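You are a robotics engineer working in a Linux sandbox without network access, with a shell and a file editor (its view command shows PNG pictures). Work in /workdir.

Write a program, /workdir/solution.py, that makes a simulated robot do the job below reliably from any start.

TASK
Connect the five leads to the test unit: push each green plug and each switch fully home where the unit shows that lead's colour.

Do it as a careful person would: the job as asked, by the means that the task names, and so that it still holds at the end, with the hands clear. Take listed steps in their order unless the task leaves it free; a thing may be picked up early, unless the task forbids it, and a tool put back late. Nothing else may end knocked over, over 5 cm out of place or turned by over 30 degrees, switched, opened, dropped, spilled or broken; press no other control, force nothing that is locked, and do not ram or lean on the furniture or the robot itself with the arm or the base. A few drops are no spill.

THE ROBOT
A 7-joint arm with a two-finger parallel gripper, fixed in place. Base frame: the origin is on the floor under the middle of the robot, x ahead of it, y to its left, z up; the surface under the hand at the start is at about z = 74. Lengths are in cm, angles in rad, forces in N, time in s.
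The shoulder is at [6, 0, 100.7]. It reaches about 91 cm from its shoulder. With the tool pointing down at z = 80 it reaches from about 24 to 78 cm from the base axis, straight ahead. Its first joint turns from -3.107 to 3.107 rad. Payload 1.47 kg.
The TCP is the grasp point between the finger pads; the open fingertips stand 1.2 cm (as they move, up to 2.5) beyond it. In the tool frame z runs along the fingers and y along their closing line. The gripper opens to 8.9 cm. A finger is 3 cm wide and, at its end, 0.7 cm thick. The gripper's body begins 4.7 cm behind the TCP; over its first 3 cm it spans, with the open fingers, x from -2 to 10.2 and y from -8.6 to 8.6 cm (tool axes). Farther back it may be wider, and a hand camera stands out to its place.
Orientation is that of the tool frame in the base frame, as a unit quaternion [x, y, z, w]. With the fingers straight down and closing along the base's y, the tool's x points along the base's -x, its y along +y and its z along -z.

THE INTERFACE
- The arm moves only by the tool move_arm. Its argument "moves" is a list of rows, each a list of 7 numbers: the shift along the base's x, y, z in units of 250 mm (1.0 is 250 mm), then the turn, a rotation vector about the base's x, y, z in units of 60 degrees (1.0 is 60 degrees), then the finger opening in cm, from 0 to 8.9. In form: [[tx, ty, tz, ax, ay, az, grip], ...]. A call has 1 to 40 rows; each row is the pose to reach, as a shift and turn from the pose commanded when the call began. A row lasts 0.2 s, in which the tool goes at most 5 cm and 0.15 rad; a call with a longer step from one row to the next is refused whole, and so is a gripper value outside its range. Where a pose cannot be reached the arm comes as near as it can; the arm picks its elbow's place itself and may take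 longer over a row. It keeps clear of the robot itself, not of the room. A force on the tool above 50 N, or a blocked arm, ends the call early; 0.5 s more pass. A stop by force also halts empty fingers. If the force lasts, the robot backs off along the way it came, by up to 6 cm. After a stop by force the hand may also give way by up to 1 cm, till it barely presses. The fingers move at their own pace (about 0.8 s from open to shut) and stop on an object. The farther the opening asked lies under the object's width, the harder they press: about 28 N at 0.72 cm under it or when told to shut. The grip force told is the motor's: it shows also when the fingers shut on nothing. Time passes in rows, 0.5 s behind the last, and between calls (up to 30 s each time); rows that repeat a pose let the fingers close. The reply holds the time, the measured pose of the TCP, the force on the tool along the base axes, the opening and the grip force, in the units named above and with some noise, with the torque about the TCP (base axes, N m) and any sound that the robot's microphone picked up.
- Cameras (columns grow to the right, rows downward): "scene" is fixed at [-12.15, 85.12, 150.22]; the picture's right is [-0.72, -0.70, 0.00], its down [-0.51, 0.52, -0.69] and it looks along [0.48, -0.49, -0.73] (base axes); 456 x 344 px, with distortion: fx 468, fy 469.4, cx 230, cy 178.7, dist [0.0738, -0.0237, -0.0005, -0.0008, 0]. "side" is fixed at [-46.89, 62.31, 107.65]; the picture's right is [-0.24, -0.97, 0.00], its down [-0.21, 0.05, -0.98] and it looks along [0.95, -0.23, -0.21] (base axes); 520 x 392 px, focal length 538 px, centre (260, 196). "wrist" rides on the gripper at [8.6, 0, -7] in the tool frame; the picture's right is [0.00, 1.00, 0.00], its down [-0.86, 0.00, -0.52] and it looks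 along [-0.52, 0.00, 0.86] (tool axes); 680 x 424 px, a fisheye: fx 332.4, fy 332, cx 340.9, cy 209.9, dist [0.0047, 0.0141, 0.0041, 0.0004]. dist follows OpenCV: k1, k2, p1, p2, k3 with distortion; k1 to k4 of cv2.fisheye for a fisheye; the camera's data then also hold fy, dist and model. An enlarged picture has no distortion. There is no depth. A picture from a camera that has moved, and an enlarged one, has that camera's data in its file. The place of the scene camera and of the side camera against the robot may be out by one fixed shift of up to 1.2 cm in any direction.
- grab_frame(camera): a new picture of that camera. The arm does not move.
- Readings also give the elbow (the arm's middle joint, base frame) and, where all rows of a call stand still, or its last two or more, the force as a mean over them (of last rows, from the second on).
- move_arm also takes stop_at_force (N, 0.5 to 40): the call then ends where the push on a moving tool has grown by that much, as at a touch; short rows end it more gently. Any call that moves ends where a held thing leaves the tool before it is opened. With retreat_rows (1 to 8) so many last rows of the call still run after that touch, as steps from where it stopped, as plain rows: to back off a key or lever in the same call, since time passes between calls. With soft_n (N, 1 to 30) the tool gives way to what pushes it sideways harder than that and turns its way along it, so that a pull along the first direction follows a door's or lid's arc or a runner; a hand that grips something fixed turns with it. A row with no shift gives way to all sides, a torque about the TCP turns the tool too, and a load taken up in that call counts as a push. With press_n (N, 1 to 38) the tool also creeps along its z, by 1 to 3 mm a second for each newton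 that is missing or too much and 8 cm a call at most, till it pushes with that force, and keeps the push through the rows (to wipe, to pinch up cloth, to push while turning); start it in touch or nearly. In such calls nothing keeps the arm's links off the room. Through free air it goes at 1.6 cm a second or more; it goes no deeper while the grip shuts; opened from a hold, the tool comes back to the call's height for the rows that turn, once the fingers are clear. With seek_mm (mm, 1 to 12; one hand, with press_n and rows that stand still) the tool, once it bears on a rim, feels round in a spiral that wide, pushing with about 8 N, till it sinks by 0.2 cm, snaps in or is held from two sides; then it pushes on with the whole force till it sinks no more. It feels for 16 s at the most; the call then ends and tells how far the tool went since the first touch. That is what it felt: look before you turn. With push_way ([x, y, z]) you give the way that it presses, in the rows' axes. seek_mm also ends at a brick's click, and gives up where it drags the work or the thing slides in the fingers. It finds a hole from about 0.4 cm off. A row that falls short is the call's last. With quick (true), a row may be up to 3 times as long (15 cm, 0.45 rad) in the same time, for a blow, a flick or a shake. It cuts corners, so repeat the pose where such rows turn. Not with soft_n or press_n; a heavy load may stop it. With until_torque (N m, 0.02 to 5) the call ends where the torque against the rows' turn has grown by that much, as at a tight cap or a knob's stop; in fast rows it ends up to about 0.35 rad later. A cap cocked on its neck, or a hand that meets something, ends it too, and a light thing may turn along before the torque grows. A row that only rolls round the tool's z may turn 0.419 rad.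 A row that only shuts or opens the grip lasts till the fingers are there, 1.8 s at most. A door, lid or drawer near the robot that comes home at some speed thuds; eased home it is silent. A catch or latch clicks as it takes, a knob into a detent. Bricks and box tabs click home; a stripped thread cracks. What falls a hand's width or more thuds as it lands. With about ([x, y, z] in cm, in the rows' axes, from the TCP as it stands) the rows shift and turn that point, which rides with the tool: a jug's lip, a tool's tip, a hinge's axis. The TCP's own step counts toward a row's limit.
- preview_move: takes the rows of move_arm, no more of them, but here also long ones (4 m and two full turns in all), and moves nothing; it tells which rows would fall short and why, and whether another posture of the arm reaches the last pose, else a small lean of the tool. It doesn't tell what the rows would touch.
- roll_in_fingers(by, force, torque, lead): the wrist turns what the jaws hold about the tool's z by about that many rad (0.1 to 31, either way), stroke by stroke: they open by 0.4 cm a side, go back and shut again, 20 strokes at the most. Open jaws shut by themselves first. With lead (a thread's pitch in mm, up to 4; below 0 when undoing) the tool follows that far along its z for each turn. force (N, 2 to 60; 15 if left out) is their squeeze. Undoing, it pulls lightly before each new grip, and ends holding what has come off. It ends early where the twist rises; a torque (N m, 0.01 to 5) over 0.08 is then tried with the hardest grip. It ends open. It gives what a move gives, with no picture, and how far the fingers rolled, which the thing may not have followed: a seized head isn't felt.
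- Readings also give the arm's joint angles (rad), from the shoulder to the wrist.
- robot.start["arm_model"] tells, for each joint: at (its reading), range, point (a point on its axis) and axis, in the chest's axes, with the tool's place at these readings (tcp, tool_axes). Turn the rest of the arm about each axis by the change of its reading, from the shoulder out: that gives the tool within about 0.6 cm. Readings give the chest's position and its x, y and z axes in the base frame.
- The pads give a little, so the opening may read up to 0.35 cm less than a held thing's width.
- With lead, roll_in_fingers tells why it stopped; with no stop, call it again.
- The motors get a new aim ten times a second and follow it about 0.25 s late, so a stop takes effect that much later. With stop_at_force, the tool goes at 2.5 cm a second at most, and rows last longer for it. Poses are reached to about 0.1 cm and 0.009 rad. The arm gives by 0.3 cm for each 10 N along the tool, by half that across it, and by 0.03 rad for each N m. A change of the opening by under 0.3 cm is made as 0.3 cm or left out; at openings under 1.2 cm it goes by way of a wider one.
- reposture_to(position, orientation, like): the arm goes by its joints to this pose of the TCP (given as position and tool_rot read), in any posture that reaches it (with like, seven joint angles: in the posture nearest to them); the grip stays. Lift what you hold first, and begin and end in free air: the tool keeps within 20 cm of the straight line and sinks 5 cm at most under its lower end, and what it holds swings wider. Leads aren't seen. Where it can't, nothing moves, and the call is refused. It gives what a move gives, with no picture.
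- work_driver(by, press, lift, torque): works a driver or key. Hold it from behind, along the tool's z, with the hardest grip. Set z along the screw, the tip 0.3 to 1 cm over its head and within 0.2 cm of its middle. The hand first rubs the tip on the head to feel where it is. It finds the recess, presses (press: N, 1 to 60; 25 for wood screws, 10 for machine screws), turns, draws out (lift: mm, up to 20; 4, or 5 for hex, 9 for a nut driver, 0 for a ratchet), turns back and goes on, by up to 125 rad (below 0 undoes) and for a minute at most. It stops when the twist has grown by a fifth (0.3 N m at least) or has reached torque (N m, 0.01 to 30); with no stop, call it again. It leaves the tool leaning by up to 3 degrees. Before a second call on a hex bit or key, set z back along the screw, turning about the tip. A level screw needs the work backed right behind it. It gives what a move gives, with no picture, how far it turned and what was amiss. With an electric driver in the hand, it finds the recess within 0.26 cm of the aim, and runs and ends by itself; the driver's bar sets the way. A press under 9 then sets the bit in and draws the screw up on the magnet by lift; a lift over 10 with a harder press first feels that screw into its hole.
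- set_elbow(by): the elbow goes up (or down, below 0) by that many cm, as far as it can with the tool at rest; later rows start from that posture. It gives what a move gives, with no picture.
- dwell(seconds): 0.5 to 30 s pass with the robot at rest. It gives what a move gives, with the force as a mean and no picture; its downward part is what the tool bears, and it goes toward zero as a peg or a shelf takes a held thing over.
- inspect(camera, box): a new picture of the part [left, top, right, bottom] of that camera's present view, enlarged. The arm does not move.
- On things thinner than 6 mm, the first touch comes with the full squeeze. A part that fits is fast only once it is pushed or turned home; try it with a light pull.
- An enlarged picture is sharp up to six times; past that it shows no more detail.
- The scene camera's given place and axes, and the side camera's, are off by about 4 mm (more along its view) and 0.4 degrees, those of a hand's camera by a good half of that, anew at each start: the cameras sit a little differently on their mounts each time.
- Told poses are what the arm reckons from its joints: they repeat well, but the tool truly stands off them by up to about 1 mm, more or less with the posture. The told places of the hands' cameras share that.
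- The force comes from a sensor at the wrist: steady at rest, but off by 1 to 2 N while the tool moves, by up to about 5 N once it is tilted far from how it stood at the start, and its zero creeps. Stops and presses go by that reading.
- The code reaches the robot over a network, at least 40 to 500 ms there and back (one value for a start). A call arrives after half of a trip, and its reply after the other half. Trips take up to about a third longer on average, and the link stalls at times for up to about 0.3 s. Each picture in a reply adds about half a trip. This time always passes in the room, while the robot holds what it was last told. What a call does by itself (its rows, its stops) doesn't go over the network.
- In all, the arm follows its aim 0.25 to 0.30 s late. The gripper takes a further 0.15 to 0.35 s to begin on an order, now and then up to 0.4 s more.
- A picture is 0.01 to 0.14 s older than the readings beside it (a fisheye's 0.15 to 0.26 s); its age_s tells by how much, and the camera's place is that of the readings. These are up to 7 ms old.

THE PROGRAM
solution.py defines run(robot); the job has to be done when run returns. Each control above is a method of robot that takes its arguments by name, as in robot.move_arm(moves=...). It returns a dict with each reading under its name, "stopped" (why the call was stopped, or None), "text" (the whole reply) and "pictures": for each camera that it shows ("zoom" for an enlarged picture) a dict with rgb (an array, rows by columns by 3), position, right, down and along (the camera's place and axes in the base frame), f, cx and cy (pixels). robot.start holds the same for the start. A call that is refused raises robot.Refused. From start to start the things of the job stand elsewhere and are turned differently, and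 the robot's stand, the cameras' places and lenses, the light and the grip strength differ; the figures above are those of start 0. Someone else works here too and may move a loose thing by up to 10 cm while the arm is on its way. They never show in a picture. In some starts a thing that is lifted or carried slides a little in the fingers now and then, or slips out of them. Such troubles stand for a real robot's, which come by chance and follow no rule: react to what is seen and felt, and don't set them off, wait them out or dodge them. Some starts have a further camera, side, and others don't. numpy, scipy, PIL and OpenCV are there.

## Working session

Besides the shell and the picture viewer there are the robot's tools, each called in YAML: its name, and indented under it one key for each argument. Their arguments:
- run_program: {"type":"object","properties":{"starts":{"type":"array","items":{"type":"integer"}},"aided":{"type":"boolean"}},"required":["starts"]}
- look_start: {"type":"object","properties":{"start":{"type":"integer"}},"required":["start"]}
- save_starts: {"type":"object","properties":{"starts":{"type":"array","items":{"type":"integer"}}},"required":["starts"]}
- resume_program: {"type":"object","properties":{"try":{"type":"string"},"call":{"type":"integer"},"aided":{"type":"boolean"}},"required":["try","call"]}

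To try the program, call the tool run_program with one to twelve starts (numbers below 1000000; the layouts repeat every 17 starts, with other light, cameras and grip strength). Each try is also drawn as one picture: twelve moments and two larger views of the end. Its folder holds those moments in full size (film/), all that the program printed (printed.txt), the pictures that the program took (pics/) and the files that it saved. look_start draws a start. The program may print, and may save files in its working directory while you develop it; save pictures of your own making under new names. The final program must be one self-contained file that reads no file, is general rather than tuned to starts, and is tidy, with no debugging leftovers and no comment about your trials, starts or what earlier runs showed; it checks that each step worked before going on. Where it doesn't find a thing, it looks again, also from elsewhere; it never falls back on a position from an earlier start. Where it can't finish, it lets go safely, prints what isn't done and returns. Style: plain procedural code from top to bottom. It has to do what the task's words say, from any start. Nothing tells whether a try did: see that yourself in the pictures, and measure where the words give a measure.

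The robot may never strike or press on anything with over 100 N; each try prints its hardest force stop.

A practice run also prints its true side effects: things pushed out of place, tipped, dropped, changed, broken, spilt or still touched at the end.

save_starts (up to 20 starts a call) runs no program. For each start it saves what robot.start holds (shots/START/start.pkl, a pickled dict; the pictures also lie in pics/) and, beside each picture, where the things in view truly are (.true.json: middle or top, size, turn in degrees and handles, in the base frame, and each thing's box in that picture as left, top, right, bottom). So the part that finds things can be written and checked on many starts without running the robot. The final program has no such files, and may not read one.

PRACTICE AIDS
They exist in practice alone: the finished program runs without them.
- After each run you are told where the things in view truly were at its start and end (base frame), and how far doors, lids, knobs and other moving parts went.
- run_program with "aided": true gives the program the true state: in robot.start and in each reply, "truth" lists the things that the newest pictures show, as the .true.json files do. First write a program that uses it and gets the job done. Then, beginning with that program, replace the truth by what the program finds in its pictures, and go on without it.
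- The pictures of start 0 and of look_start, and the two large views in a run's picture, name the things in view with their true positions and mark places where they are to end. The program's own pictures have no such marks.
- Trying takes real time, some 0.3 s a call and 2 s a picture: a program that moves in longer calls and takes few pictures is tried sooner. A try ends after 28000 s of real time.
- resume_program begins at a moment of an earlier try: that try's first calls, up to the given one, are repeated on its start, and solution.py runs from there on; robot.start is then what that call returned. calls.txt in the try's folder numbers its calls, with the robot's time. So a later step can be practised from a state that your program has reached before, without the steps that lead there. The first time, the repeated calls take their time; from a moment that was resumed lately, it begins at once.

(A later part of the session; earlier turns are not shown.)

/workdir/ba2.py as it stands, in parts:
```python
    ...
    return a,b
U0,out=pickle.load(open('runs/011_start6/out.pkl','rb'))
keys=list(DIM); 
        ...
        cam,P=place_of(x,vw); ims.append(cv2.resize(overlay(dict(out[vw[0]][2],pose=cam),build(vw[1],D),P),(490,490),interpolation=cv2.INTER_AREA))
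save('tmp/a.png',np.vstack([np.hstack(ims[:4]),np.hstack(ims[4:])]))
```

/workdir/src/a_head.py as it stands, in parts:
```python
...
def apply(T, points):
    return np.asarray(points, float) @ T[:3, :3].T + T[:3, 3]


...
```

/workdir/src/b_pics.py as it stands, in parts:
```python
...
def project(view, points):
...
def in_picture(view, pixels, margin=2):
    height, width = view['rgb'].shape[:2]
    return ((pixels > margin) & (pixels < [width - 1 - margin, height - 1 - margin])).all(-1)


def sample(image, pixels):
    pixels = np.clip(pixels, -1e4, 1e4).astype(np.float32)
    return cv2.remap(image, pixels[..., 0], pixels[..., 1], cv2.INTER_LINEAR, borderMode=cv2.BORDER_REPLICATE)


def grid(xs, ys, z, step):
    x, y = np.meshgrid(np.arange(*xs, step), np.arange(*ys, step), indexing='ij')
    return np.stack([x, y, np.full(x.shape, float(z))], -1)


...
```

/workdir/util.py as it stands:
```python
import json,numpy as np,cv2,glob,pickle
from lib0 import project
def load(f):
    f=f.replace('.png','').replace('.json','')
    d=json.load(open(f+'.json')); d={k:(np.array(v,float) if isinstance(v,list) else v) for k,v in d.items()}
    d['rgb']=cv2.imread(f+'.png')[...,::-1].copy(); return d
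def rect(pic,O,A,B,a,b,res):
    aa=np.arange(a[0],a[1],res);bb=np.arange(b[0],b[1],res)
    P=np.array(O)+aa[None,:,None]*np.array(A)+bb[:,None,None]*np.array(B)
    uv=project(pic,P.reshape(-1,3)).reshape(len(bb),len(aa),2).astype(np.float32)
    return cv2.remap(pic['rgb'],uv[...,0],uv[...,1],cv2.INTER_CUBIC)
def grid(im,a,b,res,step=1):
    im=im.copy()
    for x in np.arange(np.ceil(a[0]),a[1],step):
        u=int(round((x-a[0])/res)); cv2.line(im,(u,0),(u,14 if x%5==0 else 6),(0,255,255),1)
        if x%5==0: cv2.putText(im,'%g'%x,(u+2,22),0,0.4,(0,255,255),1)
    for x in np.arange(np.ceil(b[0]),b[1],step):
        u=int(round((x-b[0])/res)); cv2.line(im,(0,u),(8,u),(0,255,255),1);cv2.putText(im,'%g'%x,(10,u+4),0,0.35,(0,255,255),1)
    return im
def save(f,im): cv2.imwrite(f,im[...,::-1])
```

```bash
cd /workdir; cat src/c_model.py src/d_arm.py
```

```text
# Solid models: lists of convex parts. A part without paint only hides what lies behind it.

def solid(paint, corners):
    """The convex hull of some corners, with its faces and its edges."""
    hull = ConvexHull(corners)
    edges = {tuple(sorted(set(hull.simplices[i]) & set(hull.simplices[j])))
             for i, around in enumerate(hull.neighbors) for j in around
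             if hull.equations[i, :3] @ hull.equations[j, :3] < 0.99999}
    faces = np.unique(hull.equations.round(7), axis=0)
    return {'paint': paint, 'corners': corners, 'edges': np.array(sorted(edges)), 'faces': faces}


def block(paint, xs, width, height, bevel=0.0, at=(0, 0)):
    """A box around the x axis with bevelled edges."""
    half = np.array([xs[1] - xs[0], width, height]) / 2
    signs = np.array(list(itertools.product((-1, 1), repeat=3)))
    corners = np.vstack([signs * (half - bevel * (1 - axis)) for axis in np.eye(3)[:3 if bevel else 1]])
    return solid(paint, corners + (np.mean(xs), *at))


def circle(count=20):
    t = np.arange(count) * 2 * np.pi / count
    return np.c_[np.cos(t), np.sin(t)]


def rod(paint, *sections):
    """A round part around the x axis, from pairs of x and radius."""
    return solid(paint, np.vstack([np.insert(radius * circle(), 0, x, 1) for x, radius in sections]))


def decal(paint, outline, z):
    return solid(paint, np.vstack([np.insert(outline, 2, level, 1) for level in (z - 0.004, z)]))


def connector_model(kind, colour, sleeve='steel'):
    if kind == 'plug':
        parts = [block('green', (-0.9, 0), 1.012, 0.919, 0.074),
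                 block('green', (-1.892, -0.798), 1.2, 1.4, 0.046),
                 rod(colour, (-2.7, 0.38), (-1.75, 0.425)),
                 rod(sleeve, (-5.536, 0.62), (-5.466, 0.686), (-2.758, 0.686), (-2.688, 0.62)),
                 rod(sleeve and colour, (-6.076, 0.259), (-5.35, 0.466))]
        for side in (-1, 1):
            screw = (-1.343, side * 0.26)
            parts += [block('hole', (-0.01, 0.005), 0.261, 0.327, at=(side * 0.262, -0.055)),
                      decal('hole', 0.195 * circle(10) + screw, 0.712),
                      decal('white', 0.137 * circle(10) + screw, 0.716)]
    else:
        parts = [block('black', (-0.9, -0.063), 2.056, 0.659, 0.051),
                 block('metal', (-0.2, 0), 1.729, 0.41),
                 block(colour, (-1.534, -0.828), 2.394, 0.984, 0.078),
                 block(colour, (-3.416, -1.1), 1.589, 0.963, 0.158),
                 rod(colour, (-4.035, 0.259), (-3.25, 0.466))]
        parts += [decal('hole', 0.119 * circle(10) + (-0.611, side * 0.479), 0.335) for side in (-1, 1)]
    tail = -KINDS[kind]['length']
    return parts + [rod(None, (tail - 2, 0.22), (tail, 0.22))]


def finger_model(opening):
    parts = []
    for side in (-1, 1):
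        inner = 0.03 + side * opening / 2
        parts += [block('black', (-1.5, 1.5), 0.632, 1.6, at=(inner + side * 0.499, 0.347)),
                  block('black', (-1.385, 1.385), 0.183, 1.6, at=(inner + side * 0.092, 0.282)),
                  block(None, (-1.55, 1.55), 0.9, 3.0, at=(inner + side * 0.41, -1.95))]
    return parts


def label_model(colours, places):
    outline = np.vstack([0.35 * circle(12) + np.multiply(corner, np.array(LABEL_SIZE) / 2 - 0.35)
                         for corner in itertools.product((-1, 1), repeat=2)])
    return [decal(colour, outline + (LABEL_AT[0], y), LABEL_AT[1]) for colour, y in zip(colours, places)]


def cast(parts, eye, rays):
    """The part that each ray meets first (-1 for none), and how many ray lengths away."""
    nearest, which = np.full(len(rays), np.inf), np.full(len(rays), -1)
    for k, part in enumerate(parts):
        slope = rays @ part['faces'][:, :3].T
        t = -(part['faces'] @ (*eye, 1)) / np.where(np.abs(slope) < 1e-12, 1e-12, slope)
        enter, leave = np.where(slope < 0, t, -np.inf).max(1), np.where(slope >= 0, t, np.inf).min(1)
        hit = (enter < leave) & (enter > 0) & (enter < nearest)
        nearest[hit], which[hit] = enter[hit], k
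    return which, nearest


def visible_edges(parts, eye, ground, step=0.08):
    """Points on the edges that show from the eye, the way across each edge, and the change of colour that way."""
    a, b = np.concatenate([part['corners'][part['edges'].T] for part in parts if part['paint']], 1)
    length = np.linalg.norm(b - a, axis=1)
    count = np.where(length < 0.02, 0, np.maximum(1, np.round(length / step))).astype(int)
    edge = np.repeat(np.arange(len(a)), count)
    share = (np.arange(len(edge)) - np.repeat(np.cumsum(count) - count, count) + 0.5) / count[edge]
    points = a[edge] + share[:, None] * (b - a)[edge]
    rays = points - eye
    across = np.cross(rays, (b - a)[edge])
    across /= np.linalg.norm(across, axis=1)[:, None] + 1e-9
    (one, t_one), (other, t_other) = (cast(parts, eye, rays + shift * across) for shift in (0.002, -0.002))
    looks = features([PAINT.get(part['paint'], [np.nan] * 3) for part in parts] + [PAINT[ground]])
    change = np.nan_to_num(looks[one] - looks[other])
    in_front = np.abs(np.minimum(t_one, t_other) - 1) * np.linalg.norm(rays, axis=1) < 0.03
    shown = in_front & (np.linalg.norm(change, axis=1) > 0.08)
    return points[shown], across[shown], change[shown]


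def edge_profiles(view, parts, place, ground, reach):
    """How much of the expected change of colour the picture shows at each distance across each edge."""
    if 'features' not in view:
        view['features'] = cv2.GaussianBlur(features(view['rgb']), (0, 0), 1.0)
    eye = apply(inverse(place), view['pose'][:3, 3])
    points, across, change = visible_edges(parts, eye, ground)
    inside = in_picture(view, project(view, apply(place, points)), 4)
    points, across, change = points[inside], across[inside], change[inside]
    if len(points) < 10:
        return None
    pixel = np.linalg.norm(points - eye, axis=1).mean() / view['f']
    half = max(1, round(max(0.025, reach / 10) / pixel))
    steps = math.ceil(reach / pixel) + 1
    distances = np.arange(-steps - half, steps + half + 1) * pixel
    lines = points[:, None] + distances[None, :, None] * across[:, None]
    seen = sample(view['features'], project(view, apply(place, lines)))
    wanted = change / (change ** 2).sum(1)[:, None]
    strength = np.einsum('nsk,nk->ns', seen[:, 2 * half:] - seen[:, :-2 * half], wanted)
    return points, across, distances[half:-half], strength


def shift_onto_edges(view, parts, place, reach, ground='table'):
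    """Slides a model in its own xy plane to where its edges suit the picture best."""
    profiles = edge_profiles(view, parts, place, ground, 1.5 * reach)
    if profiles is None:
        return place
    _, across, distances, strength = profiles
    shifts = grid((-reach, reach), (-reach, reach), 0, reach / 15).reshape(-1, 3)
    index = np.round((across @ shifts.T - distances[0]) / (distances[1] - distances[0])).astype(int)
    score = np.take_along_axis(np.clip(strength, 0, 0.5), np.clip(index, 0, len(distances) - 1), 1).sum(0)
    return place @ pose(shifts[np.argmax(score)])


def fit(view, parts, start, spread, reaches, ground='table', pivot=(0, 0, 0)):
    """Moves a model till its edges lie on the picture's. Returns its pose and the share of its edges that were found.

    spread tells how far it may be from start: along its x, y, z, and turned about those axes through the pivot.
    """
    stiffness = 1 / np.square(spread)
    moved, place, share = np.zeros(6), start, 0.0
    for reach in reaches:
        profiles = edge_profiles(view, parts, place, ground, reach)
        if profiles is None:
            return start, 0.0
        points, across, distances, strength = profiles
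        rows = np.arange(len(points))
        k = 1 + np.argmax((strength * (1 - 0.6 * (distances / distances[-1]) ** 2))[:, 1:-1], 1)
        before, peak, after = strength[rows, k - 1], strength[rows, k], strength[rows, k + 1]
        between = np.clip(0.5 * (after - before) / np.maximum(2 * peak - before - after, 1e-6), -0.7, 0.7)
        pixel = distances[1] - distances[0]
        error = distances[k] + between * pixel
        weight = np.clip(peak / 0.25, 0, 1) / (1 + (2.5 * error / reach) ** 2) ** 2
        jacobian = np.c_[across, np.cross(points - pivot, across)]
        weighted = jacobian.T * weight / (0.03 + reach / 3) ** 2
        moved += np.linalg.solve(weighted @ jacobian + np.diag(stiffness), weighted @ error - stiffness * moved)
        change = pose(moved[:3] + pivot)
        change[:3, :3] = Rotation.from_rotvec(moved[3:]).as_matrix()
        place = start @ change @ pose(-np.array(pivot, float))
        share = np.mean((peak > 0.12) & (np.abs(error) < max(0.05, pixel)))
    return place, share


# The arm

def rows_to(job, target, step, hold):
    now = tool_pose(job['reading'])
    shift = target[:3, 3] - now[:3, 3]
    turn = Rotation.from_matrix(target[:3, :3] @ now[:3, :3].T).as_rotvec()
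    count = max(min(math.ceil(np.linalg.norm(shift) / step), 36 - hold), math.ceil(np.linalg.norm(turn) / 0.12), 1)
    shares = [k / count for k in range(1, count + 1)] + [1.0] * hold
    return [[*map(float, shift * s / 25), *map(float, turn * s / (math.pi / 3)), job['opening']] for s in shares]


def move(job, target, step=3.5, hold=1, **options):
    """Moves the tool in a straight line. Returns False if the move was stopped on the way."""
    job['reading'] = job['robot'].move_arm(moves=rows_to(job, target, step, hold), **options)
    return job['reading']['stopped'] is None


def here(job):
    return tool_pose(job['reading'])


def distance_to(job, target):
    return np.linalg.norm(target[:3, 3] - here(job)[:3, 3])


def move_exactly(job, target):
    for _ in range(3):
        move(job, target)
        if distance_to(job, target) < 0.04:
            break
    return distance_to(job, target) < 0.3


def set_opening(job, opening):
    job['opening'] = opening
    move(job, here(job), hold=4)


def rise(job, height=TRAVEL_HEIGHT, step=2.5):
    missing = job['table'] + height - here(job)[2, 3]
    if missing > 0.3:
        move(job, pose((0, 0, missing)) @ here(job), step, hold=0)


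def look(job, at=None, size=0.0):
    """A picture from the hand's camera: all of it, or enlarged to show size cm around a point."""
    if at is None:
        picture = job['robot'].grab_frame(camera='wrist')['pictures']['wrist']
    else:
        lens = dict(job['lens'], pose=here(job) @ job['camera'] @ job['mount'])
        half = min(lens['f'] * size / np.linalg.norm(at - lens['pose'][:3, 3]), 200)
        middle = np.clip(project(lens, at), half, np.array(lens['rgb'].shape[1::-1]) - half)
        box = [int(round(v)) for v in (*(middle - half), *(middle + half))]
        picture = job['robot'].inspect(camera='wrist', box=box)['pictures']['zoom']
    return make_view(picture, job['mount'])


def hand_for_view(job, point, height, yaw, pitch=0.3):
    """The tool's pose that puts the camera at a height straight above a point."""
    tool = hand((0, 0, 0), yaw, pitch)
    return pose(np.array(point) + (0, 0, height) - (tool @ job['camera'])[:3, 3]) @ tool
```

```bash
cd /workdir; cat src/e_unit.py src/x_base.py src/x_run2.py; cat dev.py mont.py
```

```text
# Finding the unit and the camera's true place

def nearest_hue(looks, names):
    hues = features([PAINT[name] for name in names])[:, 1:]
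    return np.argmax(looks[..., 1:] @ (hues / np.linalg.norm(hues, axis=1)[:, None]).T, -1)


def label_spots(view):
    """The middles of all spots of strong colour that have a label's size, taken to lie at the labels' height."""
    points = grid((-40, 100), (-100, 100), SURFACE + SOCKET_HEIGHT + LABEL_AT[1], 0.25)
    pixels = project(view, points)
    seen = in_picture(view, pixels)
    if not seen.any():
        return []
    rgb = sample(view['rgb'], pixels)
    looks = features(balance(rgb, np.median(rgb[seen], 0)))
    hue = nearest_hue(looks, ('red', 'orange', 'yellow', 'blue', 'green'))
    strong = seen & (np.hypot(looks[..., 1], looks[..., 2]) > 0.3)
    spots = []
    for k in range(4):
        mask = cv2.morphologyEx((strong & (hue == k)).astype(np.uint8), cv2.MORPH_OPEN,
                                cv2.getStructuringElement(cv2.MORPH_ELLIPSE, (7, 7)))
        _, _, stats, middles = cv2.connectedComponentsWithStats(mask)
        spots += [points[0, 0, :2] + 0.25 * middle[::-1]
                  for middle, area in zip(middles[1:], stats[1:, 4] / 16) if 6 < area < 20]
    return spots


def rough_unit(view):
    """The unit's pose from its row of labels, or None if too few of them show."""
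    spots = np.array(label_spots(view)).reshape(-1, 2)
    places = np.array(SOCKET_PLACES)
    best, unit = 5.5, None
    for one, other in itertools.permutations(spots, 2):
        span = np.linalg.norm(one - other)
        left = (one - other) / max(span, 1e-6)
        ahead = np.array([left[1], -left[0]])
        if span < 12 or ahead @ one < 0:
            continue
        for a, b in itertools.combinations(places, 2):
            if abs(a - b - span) > 1.2:
                continue
            middle = (one + other) / 2 - left * (a + b) / 2
            gaps = np.linalg.norm(spots - (middle + places[:, None] * left)[:, None], axis=2).min(1)
            score = np.clip(1.5 - gaps, 0, 1).sum() - 0.01 * np.minimum(gaps, 1.5).sum()
            if score > best:
                best = score
                unit = pose((*(middle - ahead * LABEL_AT[0]), SURFACE + SOCKET_HEIGHT), math.atan2(ahead[1], ahead[0]))
    return unit


def go_over(job, target):
    """Takes the hand to a pose high over the table, in a posture that leaves the wrist room to turn."""
    azimuth = math.atan2(target[1, 3], target[0, 3])
    turn = (azimuth - angles(target @ hand((0, 0, 0)))[0] + math.pi) % (2 * math.pi) - math.pi
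    job['reading'] = job['robot'].reposture_to(position=[float(v) for v in target[:3, 3]],
                                               orientation=[float(v) for v in Rotation.from_matrix(target[:3, :3]).as_quat()],
                                               like=[azimuth, 0.0, 0.0, 1.8, 0.0, 1.3, turn])
    move(job, target)


def search_unit(job):
    for picture in job['robot'].start['pictures'].values():
        unit = rough_unit(make_view(picture))
        if unit is not None:
            return unit
    for azimuth in (0.4, 1.0, -0.3, -0.9):
        go_over(job, pose(yaw=azimuth) @ hand((45, 0, SURFACE + 32), 0, 0.5))
        for camera in ('wrist', 'scene'):
            unit = rough_unit(make_view(job['robot'].grab_frame(camera=camera)['pictures'][camera]))
            if unit is not None:
                return unit
    return None


def calibrate_camera(job, view):
    """Finds how the hand's camera sits on its mount from the open fingertips in its picture."""
    told = view['pose'] @ inverse(job['mount'])
    tool = told @ inverse(job['camera'])
    view = dict(view, pose=told)
    parts = finger_model(job['reading']['gripper_width'])
    starts = [shift_onto_edges(view, parts, pose(told[:3, 2] * nearer) @ tool, 0.8) for nearer in (-0.6, -0.2, 0.2, 0.6)]
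    seen, share = max((fit(view, parts, start, (0.6, 0.6, 0.6, 0.004, 0.004, 0.004), (0.4, 0.3, 0.2, 0.1, 0.06, 0.06),
                           pivot=job['camera'][:3, 3]) for start in starts), key=lambda result: result[1])
    if share > 0.7:
        job['mount'] = inverse(told) @ tool @ inverse(seen) @ told
    return share > 0.7


def colour_at(view, points):
    return np.median(sample(view['rgb'], project(view, points)).reshape(-1, 3), 0)


def table_colour(job, view):
    """The usual colour of the table in a picture, taken where the unit doesn't hide it."""
    points = apply(job['unit'], grid((-32, -3), (-36, 36), -SOCKET_HEIGHT, 0.4))
    pixels = project(view, points)
    seen = in_picture(view, pixels)
    return np.median(sample(view['rgb'], pixels)[seen], 0) if seen.sum() > 20 else np.median(view['rgb'], (0, 1))


def read_labels(job, view):
    ground = table_colour(job, view)
    paints = features([PAINT[colour] for colour in COLOURS])
    x, z = LABEL_AT
    colours = []
    for y in SOCKET_PLACES:
        seen = colour_at(view, apply(job['unit'], grid((x - 0.6, x + 0.6), (y - 1, y + 1), z, 0.2)))
        colours.append(COLOURS[np.argmin(np.linalg.norm(features(balance(seen, ground)) - paints, axis=1))])
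    return colours


def green_side(job, view):
    """Which half of the row has the green sockets: 1 for the left, -1 for the right."""
    ground = table_colour(job, view)
    green = 0
    for y in SOCKET_PLACES:
        points = apply(job['unit'] @ pose((0, y, 0), pitch=math.pi / 2), grid((-1, 1), (-1.2, 1.2), 0, 0.1))
        looks = features(balance(sample(view['rgb'], project(view, points)), ground))
        green += np.sign(y) * np.mean(np.linalg.norm(looks[..., 1:] - features(PAINT['green'])[1:], axis=-1) < 0.2)
    return np.sign(green)


def survey_unit(job):
    """Measures the unit and lists its sockets by kind and colour. Returns False if it can't be made out."""
    job['unit'] = search_unit(job)
    if job['unit'] is None:
        return False
    yaw = angles(job['unit'])[0]
    go_over(job, hand_for_view(job, apply(job['unit'], (-7, 0, 0)), 26, yaw, 0.4))
    set_opening(job, FULL_OPENING)
    for aside, height in ((0, 0), (3, 2), (-3, 4)):
        move(job, hand_for_view(job, apply(job['unit'], (-7, aside, 0)), 26 + height, yaw, 0.4))
        view = look(job)
        if not calibrate_camera(job, view):
            continue
        view = look(job)
        unit = rough_unit(view)
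        if unit is None:
            continue
        job['unit'] = unit
        colours = read_labels(job, view)
        unit, share = fit(view, label_model(colours, SOCKET_PLACES), unit, (1, 1, 1, 1e-4, 1e-4, 0.05),
                          (0.8, 0.6, 0.4, 0.3, 0.2, 0.2), 'top')
        job['unit'] = unit
        side = green_side(job, view)
        sockets = {('plug' if y * side > 0 else 'switch', colour): y for colour, y in zip(colours, SOCKET_PLACES)}
        debug('unit', unit[:3, 3], math.degrees(angles(unit)[0]), share, colours, side, job['mount'][:3, 3])
        if share > 0.5 and len(sockets) == len(SOCKET_PLACES):
            job.update(sockets=sockets, labels=label_model(colours, SOCKET_PLACES), table=unit[2, 3] - SOCKET_HEIGHT, yaw=angles(unit)[0])
            return True
    return False


import pickle
np.set_printoptions(precision=2, suppress=True, linewidth=200)
def debug(*a):
    print(*[round(v, 3) if isinstance(v, float) else v for v in a])

def say(job, tag):
    r = job['reading']
    extra = [l for l in r['text'].split('\n') if l.startswith(('heard', 'the tool went', 'mean force'))]
    debug('   ', tag, r['time_s'], apply(inverse(job['unit']), r['position']), 'F', r['wrist_force'], 'w', r['gripper_width'], 'j7', r['joint angles'][6], (r['stopped'] or '')[:60], extra)

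def overview(job):
    rise(job)
    move(job, hand_for_view(job, apply(job['unit'], (-10, 0, 0)), 28, job['yaw']))
    r = job['robot'].grab_frame(camera='wrist')
    return {t['name']: t for t in r['truth']}

def true_pose(t, kind, yaw0):
    yaw = math.radians(t['yaw'] + 90)
    if math.cos(yaw - yaw0) < 0: yaw += math.pi
    return pose(t['centre'], yaw) @ pose((3.05 if kind == 'plug' else 2.0, 0, 0))


def begin(robot):
    start = robot.start; wrist = start['pictures']['wrist']
    job = {'robot': robot, 'reading': start, 'opening': FULL_OPENING, 'mount': np.eye(4), 'table': SURFACE, 'lens': make_view(wrist),
           'camera': inverse(tool_pose(start)) @ camera_pose(wrist)}
    print(survey_unit(job), job['reading']['joint angles'])
    return job
def heard_snap(job):
    return 'snap' in job['reading']['text']

def measure_held(job, kind, colour, held):
    guess = here(job) @ held
    view = look(job, apply(guess, (-1.5, 0, 0)), 2.6)
    parts = connector_model(kind, colour, None)
    best = (guess, 0.0)
    for pitch in (0, 0.2, -0.2):
        start = guess @ pose((-3, 0, 0), pitch=pitch) @ pose((3, 0, 0))
        start = shift_onto_edges(view, parts, start, 1.0)
        found = fit(view, parts, start, (0.3, 0.2, 0.2, 0.1, 0.1, 0.03), (0.3, 0.2, 0.15, 0.1, 0.06, 0.05), pivot=(-3, 0, 0))
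        if found[1] > best[1] + 0.03:
            best = found
    debug('    held', best[1], apply(inverse(guess), best[0][:3, 3]), np.degrees(angles(inverse(guess) @ best[0])))
    return inverse(here(job)) @ best[0], best[1]

def measure_socket(job, y):
    view = look(job)
    near = [label for label, place in zip(job['labels'], SOCKET_PLACES) if abs(place - y) < 8]
    unit, share = fit(view, near, job['unit'], (0.3, 0.3, 0.3, 0.003, 0.002, 0.003), (0.4, 0.3, 0.2, 0.1, 0.1), 'top', (0, y, 0))
    S = job['unit'] @ pose((0, y, 0)); S2 = unit @ pose((0, y, 0))
    debug('    label', share, apply(inverse(S), S2[:3, 3]), np.degrees(angles(inverse(S) @ S2)))
    return pose(S2[:3, 3], job['yaw']) if share > 0.5 else S

def push_home(job, S, held):
    axes = S[:3, :3]; zero = np.array(job['reading']['wrist_force']); snapped = False; first = None
    line = apply(inverse(S), here(job)[:3, 3]); log = []
    for k in range(22):
        force = axes.T @ (job['reading']['wrist_force'] - zero)
        off = apply(inverse(S), here(job)[:3, 3]) - line
        nose = apply(inverse(S), (here(job) @ held)[:3, 3])
        log.append('(%.2f %.2f %.2f|%.0f %.0f %.0f%s)' % (*nose, *force, ' S' if heard_snap(job) else ''))
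        if first is None and force[0] < -2: first = nose[0]
        if snapped or force[0] < -40 or (force[0] < -20 and nose[0] - first < 0.06): break
        snapped = heard_snap(job)
        give = np.clip(off + force / 50, -0.2, 0.2) - off
        move(job, pose(axes @ (0.22, give[1], give[2])) @ here(job))
    debug('    push', *log)
    for k in range(3):
        force = job['reading']['wrist_force'] - zero
        if np.linalg.norm(force) < 2: break
        move(job, pose(force / 26) @ here(job))
    return snapped

def connect(job, kind, colour, truth):
    K = KINDS[kind]; parts = connector_model(kind, colour)
    t = truth[f'{colour} lead {kind}']; C = true_pose(t, kind, job['yaw'])
    debug(kind, colour, apply(inverse(job['unit']), C[:3, 3]), math.degrees(angles(C)[0] - job['yaw']), t['tilt'], t['foot_top_z'])
    yaw = angles(C)[0]; mid = apply(C, (-K['length'] / 2 - 1, 0, 0))
    job['opening'] = FULL_OPENING
    move(job, hand_for_view(job, mid, 19.5, yaw))
    view = look(job, mid, 7.0); job['out'].append(('close', kind, colour, C, view))
    F = shift_onto_edges(view, parts, C, 0.6)
    F, share = fit(view, parts, F, (.5, .5, .1, .1, .05, .1), (.4, .3, .2, .1, .06, .06), pivot=(-3, 0, 0))
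    debug('    fit', share, apply(inverse(C), F[:3, 3]), np.degrees(angles(inverse(C) @ F)))
    if share > 0.5: C = F
    yaw = angles(C)[0]
    g = apply(C, (K['grip'], 0, 0))
    target = hand((g[0], g[1], job['table'] + 0.6), yaw, 0.06) @ pose((0, -job['centre'], -2.12))
    job['opening'] = 2.6
    move(job, pose((0, 0, 7)) @ target)
    move_exactly(job, pose((0, 0, 2.2)) @ target)
    move(job, target, 0.4, stop_at_force=4); say(job, 'down')
    set_opening(job, 0.0); say(job, 'grip')
    held = inverse(here(job)) @ C
    rise(job, 11)
    y = job['sockets'][kind, colour]
    S = job['unit'] @ pose((0, y, 0))
    T = S @ pose((-2, 0, 3)) @ inverse(held)
    move(job, pose((0, 0, job['table'] + 11 - T[2, 3])) @ T, 2.0); say(job, 'carried')
    for dy, dz in ((0, 0), (0, -0.15), (0, 0.15), (0, -0.3)):
        move(job, S @ pose((-2, 0, 3)) @ inverse(held))
        found, share = measure_held(job, kind, colour, held)
        if share < 0.4: break
        held = found; job['centre'] = apply(held, (K['grip'], 0, 0))[1]
        S = measure_socket(job, y); job['table'] = S[2, 3] - SOCKET_HEIGHT
        move(job, S @ pose((-1.0, dy, dz)) @ inverse(held))
        move_exactly(job, S @ pose((-0.35, dy, dz)) @ inverse(held))
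        if push_home(job, S, held): break
        move(job, S @ pose((-1.5, 0, 0)) @ inverse(held), 0.5)
    set_opening(job, 2.8)
    rise(job)

def mosaic(job):
    rise(job); job['opening'] = FULL_OPENING; truth = {}; views = []
    side = 1 if apply(inverse(job['unit']), here(job)[:3, 3])[1] > 0 else -1
    for y in (19, 0, -19):
        move(job, hand_for_view(job, apply(job['unit'], (-9, side * y, -4)), 26, job['yaw']), hold=2)
        r = job['robot'].grab_frame(camera='wrist'); truth.update({t['name']: t for t in r['truth']}); views.append(make_view(r['pictures']['wrist'], job['mount']))
    job['out'].append(('mosaic', views, truth))
    return truth

ORDER = 'Op Os Rp Bp Bs Rs Ws Wp Yp Ys'
def run(robot):
    job = begin(robot); job['out'] = []; job['centre'] = 0.0
    for w in ORDER.split():
        colour = [c for c in COLOURS if c[0] == w[0].lower()][0]; kind = 'plug' if w[1] == 'p' else 'switch'
        truth = mosaic(job)
        if f'{colour} lead {kind}' not in truth: print('not seen', w); continue
        connect(job, kind, colour, truth)
    truth = mosaic(job)
    for o in job['out']:
        if o[0] == 'close': o[-1].pop('features', None)
    pickle.dump((job['unit'], job['sockets'], job['out']), open('out.pkl', 'wb'))
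    print('END', [(n[0] + n.split()[-1][0], *apply(inverse(job['unit']), t['centre']).round(1).tolist()) for n, t in truth.items() if ' lead ' in n])
import pickle,sys,time,glob,os
from util import load,save
import numpy as np
for f in os.environ.get('PARTS','a_head b_pics c_model d_arm e_unit').split(): exec(open(f'/workdir/src/{f}.py').read())
np.set_printoptions(precision=3,suppress=True,linewidth=200)
def debug(*a): print(*a)
def overlay(v,parts,place,ground='table',im=None,col=(255,0,255),scale=1):
    im=v['rgb'].copy() if im is None else im
    P,_,_=visible_edges(parts,apply(inverse(place),v['pose'][:3,3]),ground,0.05)
    for u,w in project(v,apply(place,P)): cv2.circle(im,(int(((u+.5)*scale-.5)*8),int(((w+.5)*scale-.5)*8)),7,col,-1,cv2.LINE_AA,3)
    return im
def start_job(run):
    import json
    n=int(run.split('start')[-1].strip('/'))
    v=make_view(load(run+'/pics/000_wrist'))
    return v
import sys,cv2,numpy as np,glob
# usage: mont.py out cols size files...
out,cols,size=sys.argv[1],int(sys.argv[2]),int(sys.argv[3])
fs=sys.argv[4:]
ims=[]
for f in fs:
    im=cv2.imread(f); s=size/max(im.shape[:2]); im=cv2.resize(im,None,fx=s,fy=s,interpolation=cv2.INTER_AREA)
    cv2.putText(im,f.split('/')[-1][:-4],(4,14),0,0.5,(0,255,255),1); ims.append(im)
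H=max(i.shape[0] for i in ims);W=max(i.shape[1] for i in ims)
ims=[cv2.copyMakeBorder(i,0,H-i.shape[0],0,W-i.shape[1],0) for i in ims]
while len(ims)%cols: ims.append(ims[0]*0)
cv2.imwrite(out,np.vstack([np.hstack(ims[i:i+cols]) for i in range(0,len(ims),cols)]))
```

```bash
cd /workdir; cat runs/012_start6/printed.txt | cut -c1-260; ls runs/012_start6 runs/012_start6/film
```

```text
unit [56.21 -1.14 78.05] -0.024 0.995 ['red', 'blue', 'yellow', 'white', 'orange', 'blue', 'red', 'white', 'yellow', 'orange'] 1.0 [ 0.1  -0.06  0.45]
True [0.747, -0.791, -0.82, 2.716, -0.846, 0.756, 0.538]
plug orange [-7.3   3.16 -3.35] -8.976 90 [74.0, 75.4]
    fit 1.0 [ 0.16 -0.13  0.03] [-0.14  0.14  0.31]
    down 22.3 [-10.88   3.6   -1.25] F [0.1, 0.1, 0.2] w 2.59 j7 -0.126  []
    grip 24.6 [-10.89   3.6   -1.24] F [0.1, 0.1, 0.1] w 1.4 j7 -0.126  ['mean force: [0.1, 0.14, 0.08]']
    carried 27.4 [-5.79  3.63  6.96] F [0.0, 0.0, 0.0] w 1.4 j7 -0.134  []
    held 1.0 [-0.11 -0.19 -0.05] [-0.08 -0.11  0.7 ]
    label 1.0 [-0.06 -0.02 -0.07] [0.05 0.   0.02]
    push (-0.33 -0.02 0.01|0 0 0) (-0.13 -0.00 -0.00|0 0 0) (0.02 -0.04 -0.03|-2 -0 0) (0.12 -0.04 -0.04|-5 -0 2) (0.19 -0.03 -0.02|-8 0 4) (0.27 -0.04 -0.07|-10 -1 3) (0.35 -0.04 -0.04|-14 -1 4) (0.55 -0.02 -0.03|-13 -0 2) (0.67 -0.03 -0.05|-14 0 1 S) (0.75 -
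switch orange [-5.21 -4.68 -3.55] -17.976 90 [74.0, 75.0]
    fit 0.987 [ 0.16 -0.17  0.07] [ 0.03 -0.08 -0.23]
    down 63.7 [-8.18 -3.68 -0.93] F [-0.2, 0.1, 1.7] w 2.59 j7 0.824 stopped in row 7: the force on the tool changed by as much a []
    grip 65.7 [-8.18 -3.69 -0.91] F [-0.1, -0.1, 0.3] w 1.6 j7 0.824  ['mean force: [-0.11, -0.09, 0.61]']
    carried 70.0 [ -5.25 -23.37   6.9 ] F [-0.2, 0.2, -0.1] w 1.6 j7 0.019  []
    held 0.929 [-0.04  0.01 -0.14] [-0.31 -0.25  0.37]
    label 1.0 [-0.05 -0.05 -0.06] [ 0.07 -0.    0.01]
    push (-0.37 -0.00 -0.05|0 0 0) (-0.08 -0.03 -0.06|-0 -0 0) (0.01 0.02 -0.04|-2 -0 1) (0.15 0.00 -0.05|-5 -0 1) (0.18 -0.00 -0.06|-9 1 2) (0.28 -0.02 -0.06|-11 1 3) (0.39 -0.02 -0.06|-14 1 4) (0.39 -0.01 -0.06|-17 1 4) (0.70 -0.01 -0.04|-13 1 0 S) (0.82 -0.
plug red [-3.85 12.49 -3.35] -19.976 90 [74.0, 75.4]
    fit 1.0 [ 0.16 -0.17  0.02] [-0.04  0.21  0.19]
    down 104.0 [-7.15 13.69 -1.33] F [0.0, 0.0, 0.4] w 2.56 j7 0.456  []
    grip 106.2 [-7.15 13.69 -1.32] F [0.0, -0.1, 0.3] w 1.4 j7 0.456  ['mean force: [0.06, -0.03, 0.26]']
    carried 109.7 [-5.62 23.76  6.95] F [-0.1, -0.2, -0.2] w 1.4 j7 0.4  []
    held 0.996 [-0.06 -0.01 -0.08] [-0.16 -0.47 -0.6 ]
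    label 1.0 [-0.06 -0.05 -0.07] [0.04 0.   0.03]
    push (-0.34 -0.07 0.02|0 0 0) (-0.14 -0.01 0.01|-0 0 0) (-0.03 -0.02 -0.05|-3 1 0) (0.06 -0.03 -0.06|-5 0 1) (0.11 -0.01 -0.04|-7 -0 2) (0.17 -0.02 -0.07|-12 -2 4) (0.23 -0.02 -0.06|-13 -2 3) (0.30 -0.01 -0.06|-17 -2 4) (0.34 -0.00 -0.05|-19 -1 4) (0.65 -0
plug blue [-7.79 -6.07 -3.35] 17.024 90 [74.0, 75.4]
    fit 0.989 [ 0.14 -0.22  0.07] [-0.19  0.29  0.17]
    down 148.0 [-11.27  -7.16  -1.38] F [0.0, 0.1, -0.1] w 2.59 j7 0.037  []
    grip 150.0 [-11.28  -7.16  -1.38] F [-0.1, -0.1, 0.0] w 1.4 j7 0.037  ['mean force: [-0.08, -0.01, -0.01]']
    carried 155.0 [-5.73 18.69  6.88] F [-0.1, -0.2, -0.2] w 1.4 j7 0.737  []
    held 1.0 [-0.08 -0.01 -0.13] [-0.2  -0.44 -0.04]
    label 1.0 [-0.06 -0.07 -0.05] [0.07 0.   0.06]
    push (-0.37 0.09 -0.02|0 0 0) (-0.12 0.03 -0.04|0 0 0) (-0.04 0.01 -0.08|-1 -1 -1) (0.15 0.00 -0.07|-2 -1 -2) (0.20 0.00 -0.07|-7 -2 2) (0.30 0.01 -0.09|-8 -2 1) (0.57 0.00 -0.09|-8 -1 1) (0.74 0.01 -0.08|-8 -1 0 S) (0.76 0.01 -0.08|-12 -1 2)
switch blue [ -0.72 -11.1   -3.45] -45.976 87 [74.0, 75.2]
    fit 0.996 [ 0.19 -0.16 -0.09] [ 0.06 -1.96 -0.34]
    down 190.7 [-2.9  -8.68  0.24] F [-1.3, 0.5, 0.4] w 2.56 j7 0.178 stopped in row 4: the force on the tool changed by as much a []
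    grip 192.9 [-2.85 -8.78  0.26] F [0.0, 0.1, 0.0] w 0.0 j7 0.183  ['mean force: [-0.35, 0.26, 0.18]']
    carried 196.3 [-5.42 -3.29  6.96] F [-0.1, 0.0, -0.1] w 0.0 j7 -0.241  []
    held 0.069 [ 0.8 -1.  -0.8] [  0.24 -11.91  -0.24]
switch red [-5.45  7.4  -3.55] -27.976 90 [74.0, 75.0]
    fit 0.992 [ 0.11 -0.13  0.06] [-0.37  0.49 -0.34]
    down 216.1 [-8.34  9.02 -1.34] F [-0.1, 0.2, 0.0] w 2.59 j7 0.653  []
    grip 218.4 [-8.34  9.02 -1.33] F [0.1, 0.1, 0.1] w 1.6 j7 0.653  ['mean force: [0.0, 0.06, 0.0]']
    carried 222.4 [-5.35 -8.29  6.91] F [-0.1, 0.0, -0.3] w 1.6 j7 -0.302  []
    held 0.935 [-0.1   0.02 -0.16] [-0.37 -0.96  0.49]
    label 1.0 [-0.04 -0.05 -0.05] [0.06 0.   0.16]
    push (-0.35 0.05 -0.02|0 0 0) (-0.13 0.11 -0.04|-0 -0 0) (0.02 0.02 -0.07|-1 -0 -0) (0.17 0.03 -0.09|-4 0 1) (0.19 0.02 -0.08|-6 -0 1) (0.31 0.02 -0.07|-7 -0 2) (0.40 0.00 -0.09|-10 -1 3) (0.78 -0.01 -0.08|-8 0 1 S) (0.80 -0.01 -0.08|-11 -0 2)
switch white [-9.74 19.99 -3.55] -6.976 90 [74.0, 75.0]
    fit 0.826 [ 0.16 -0.18  0.08] [-0.36  1.   -0.04]
    down 257.8 [-12.9   20.47  -0.75] F [0.2, -0.4, -0.3] w 2.59 j7 0.777 stopped in row 7: the force on the tool changed by as much a []
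    grip 260.2 [-12.9   20.47  -0.72] F [-0.1, 0.1, 0.0] w 0.2 j7 0.775  ['mean force: [-0.22, 0.2, 0.44]']
    carried 262.9 [-11.42  13.86   6.98] F [0.0, 0.3, -0.3] w 0.0 j7 0.429 stopped in row 4: the held thing left the tool; the commande []
    held 0.047 [-1.01 -0.78  0.34] [-0.03 10.47  0.62]
plug white [-9.09 25.17 -3.35] -4.976 90 [74.0, 75.4]
    fit 0.977 [ 0.1  -0.19  0.05] [-0.4   0.07  0.13]
    down 281.9 [-12.69  25.48  -0.59] F [-0.2, 0.1, 0.6] w 2.59 j7 1.152 stopped in row 6: the force on the tool changed by as much a []
    grip 284.1 [-12.69  25.47  -0.59] F [0.1, 0.1, 0.1] w 1.21 j7 1.15  ['mean force: [0.11, 0.06, 0.21]']
    carried 288.3 [-5.68  8.68  6.85] F [0.1, 0.2, -0.4] w 1.21 j7 0.339  []
    held 0.996 [-0.02 -0.03 -0.08] [-0.13  0.35  0.87]
    label 1.0 [-0.04 -0.05 -0.07] [0.06 0.   0.1 ]
    push (-0.37 0.03 -0.04|0 0 0) (-0.15 -0.01 -0.06|-0 -0 0) (0.03 0.01 0.07|-0 -0 0) (0.24 0.07 0.06|-0 0 0) (0.47 0.03 0.04|-0 0 0) (0.67 -0.03 0.04|-0 -0 1) (0.88 0.03 0.02|-0 -0 0) (1.11 0.05 0.05|-0 -0 0) (1.36 0.01 0.06|-0 0 0) (1.55 0.08 0.08|-0 -0 0) 
    held 0.151 [-0.31  0.06  0.67] [ 0.13 13.05  1.36]
plug yellow [ -6.25 -20.41  -3.35] 1.024 90 [74.0, 75.4]
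    fit 0.956 [ 0.04 -0.21  0.06] [0.28 0.15 0.1 ]
    down 334.1 [ -9.77 -20.56  -0.39] F [1.0, -0.4, 1.1] w 2.59 j7 -0.524 stopped in row 6: the force on the tool changed by as much a []
    grip 337.1 [ -9.85 -20.56  -0.17] F [-0.7, 0.0, 5.1] w 0.29 j7 -0.515  ['mean force: [-0.31, 0.0, 4.57]']
    carried 342.8 [-5.83 13.78  6.96] F [-0.1, -0.1, -0.2] w 0.29 j7 0.368  ['heard: pop']
    held 0.137 [-0.79 -0.49  0.02] [-0.03  0.2  -0.24]
switch yellow [ -6.2  -25.4   -3.55] 2.024 90 [74.0, 75.0]
    fit 0.979 [ 0.15 -0.19  0.06] [-0.48 -0.28 -0.06]
    down 362.6 [ -9.52 -25.44  -1.34] F [-0.2, 0.0, -0.1] w 2.56 j7 -0.897  []
    grip 364.8 [ -9.52 -25.44  -1.33] F [0.0, 0.2, 0.0] w 1.6 j7 -0.888  ['mean force: [-0.1, 0.17, 0.01]']
    carried 368.1 [ -5.38 -18.29   6.93] F [0.0, 0.0, -0.2] w 1.6 j7 -0.541  []
    held 0.912 [-0.06  0.03 -0.11] [-0.07  0.57  0.19]
    label 1.0 [-0.06 -0.06 -0.06] [ 0.06 -0.    0.04]
    push (-0.35 0.01 -0.01|0 0 0) (-0.14 0.03 0.01|0 -0 -0) (0.03 0.02 -0.02|-2 0 0) (0.15 -0.00 -0.03|-4 -0 2) (0.20 0.02 -0.02|-5 -0 0) (0.29 -0.02 -0.01|-10 1 2) (0.34 -0.03 -0.04|-14 1 4) (0.48 -0.02 -0.04|-12 0 2) (0.76 -0.03 -0.06|-10 0 1 S) (0.83 -0.03 
END [('wp', -3.3, 9.2, -3.3), ('ws', -8.5, 22.7, -3.5), ('rp', -2.4, 23.5, 0.0), ('rs', -1.3, -8.4, -0.0), ('op', -2.4, 3.6, -0.0), ('os', -1.8, 4.8, -2.9), ('bp', -2.4, 18.6, -0.0), ('bs', -1.9, -9.4, -3.5), ('yp', -8.2, -20.3, -3.3), ('ys', -1.3, -18.4, -0.0
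runs/012_start6:
calls.txt
film
film.png
out.pkl
pics
printed.txt
solution.py

runs/012_start6/film:
00_0s.png
01_25s.png
02_45s.png
03_70s.png
04_91s.png
05_116s.png
06_139s.png
07_174s.png
08_216s.png
09_269s.png
10_334s.png
11_394s.png
```

```bash
cd /workdir; cat > t_v.py <<'E'
exec(open('dev.py').read())
run=sys.argv[1]
unit,sockets,out=pickle.load(open(run+'/out.pkl','rb'))
ims=[]
for o in out:
    if o[0]=='close':
        im=cv2.resize(o[-1]['rgb'],(400,400),interpolation=cv2.INTER_AREA)
        cv2.putText(im,o[1]+' '+o[2],(4,14),0,0.5,(255,255,0),1); ims.append(im)
while len(ims)%4: ims.append(ims[0]*0)
cv2.imwrite('tmp/a.png',np.vstack([np.hstack(ims[i:i+4]) for i in range(0,len(ims),4)])[...,::-1])
E
python3 t_v.py runs/012_start6
```

```text
(no output)
```

View /workdir/tmp/a.png

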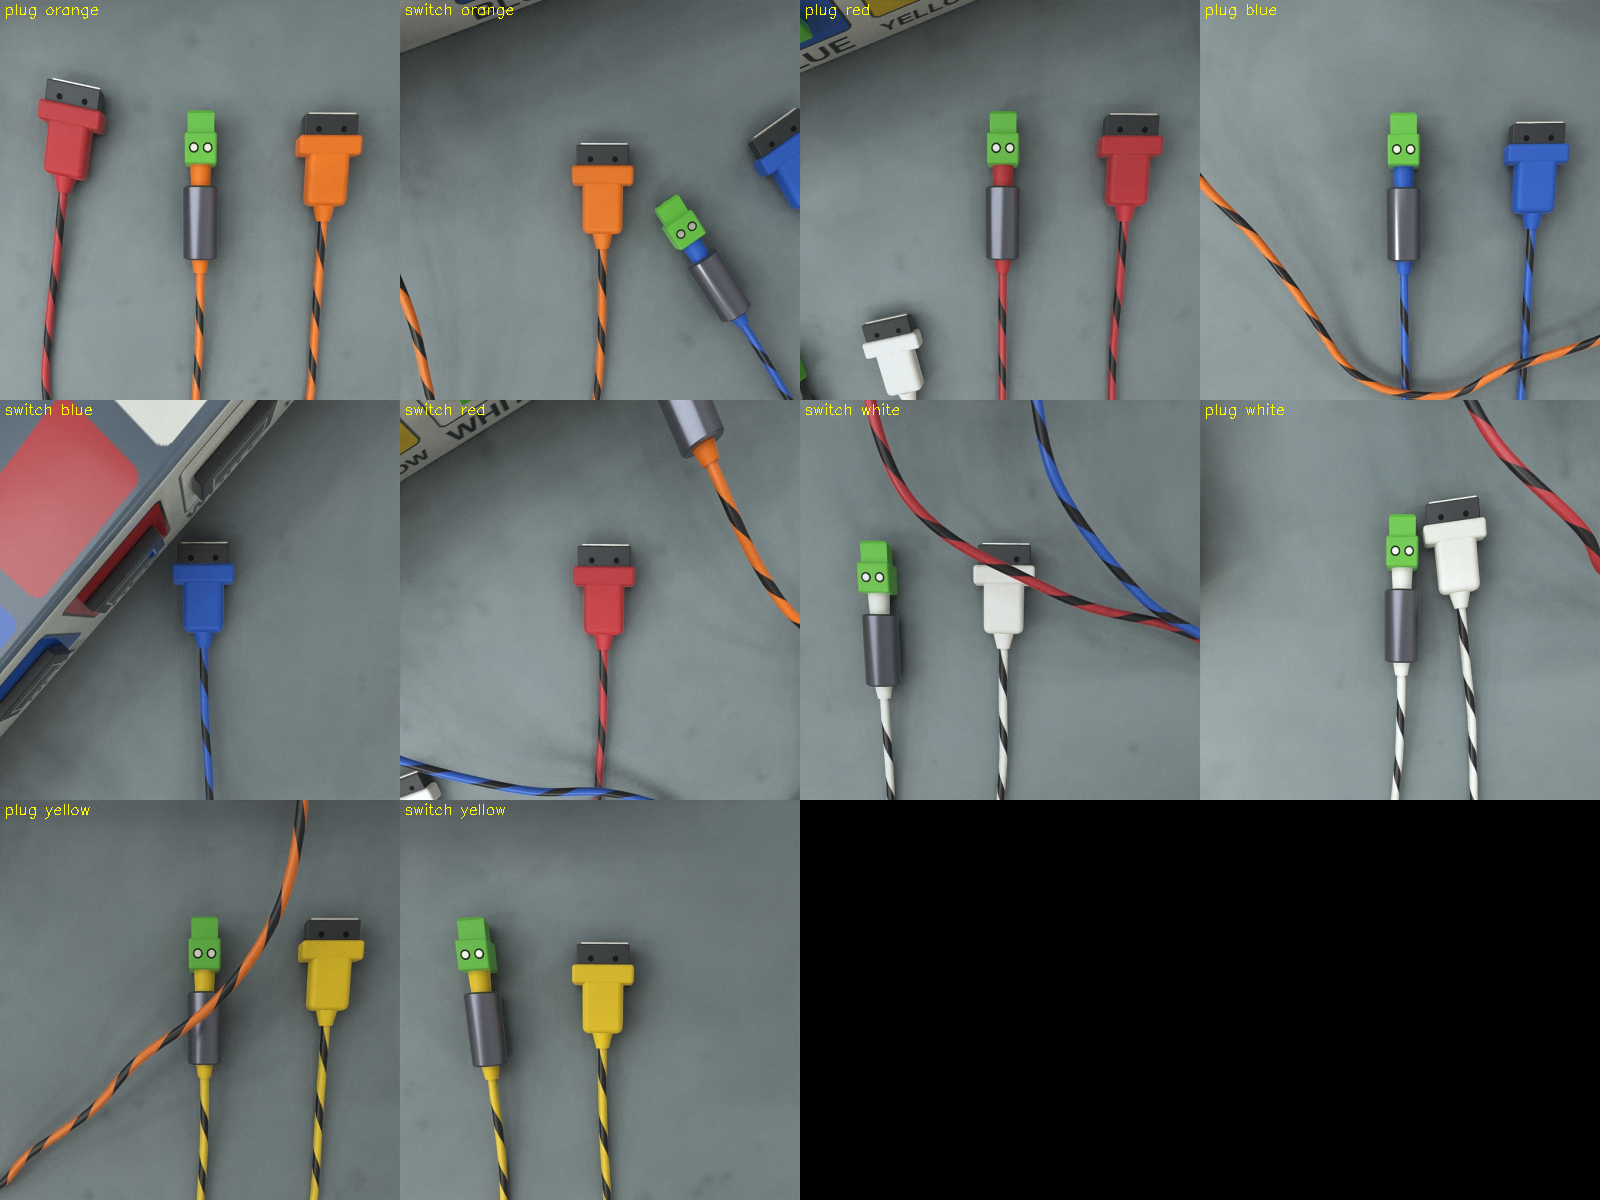

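```bash
cd /workdir; cat > t_m.py <<'E'
exec(open('dev.py').read())
def mosaic_img(unit,views,z=-3.5,step=0.1,xs=(-40,6),ys=(-42,42)):
    G=grid(xs,ys,z,step)[::-1,::-1]; P=apply(unit,G)
    best=np.full(G.shape[:2],1e9); im=np.zeros(G.shape[:2]+(3,),np.uint8)
    for v in views:
        px=project(v,P); d=np.linalg.norm(P-v['pose'][:3,3],axis=-1); d[~in_picture(v,px)]=1e9
        m=d<best; im[m]=sample(v['rgb'],px)[m]; best[m]=d[m]
    return im
if __name__=='__main__':
    run=sys.argv[1]
    unit,sockets,out=pickle.load(open(run+'/out.pkl','rb'))
    ims=[mosaic_img(unit,o[1],step=0.14) for o in out if o[0]=='mosaic']
    while len(ims)%3: ims.append(ims[0]*0)
    cv2.imwrite('tmp/a.png',np.vstack([np.hstack(ims[i:i+3]) for i in range(0,len(ims),3)])[...,::-1])
E
python3 t_m.py runs/012_start6
```

```text
(no output)
```

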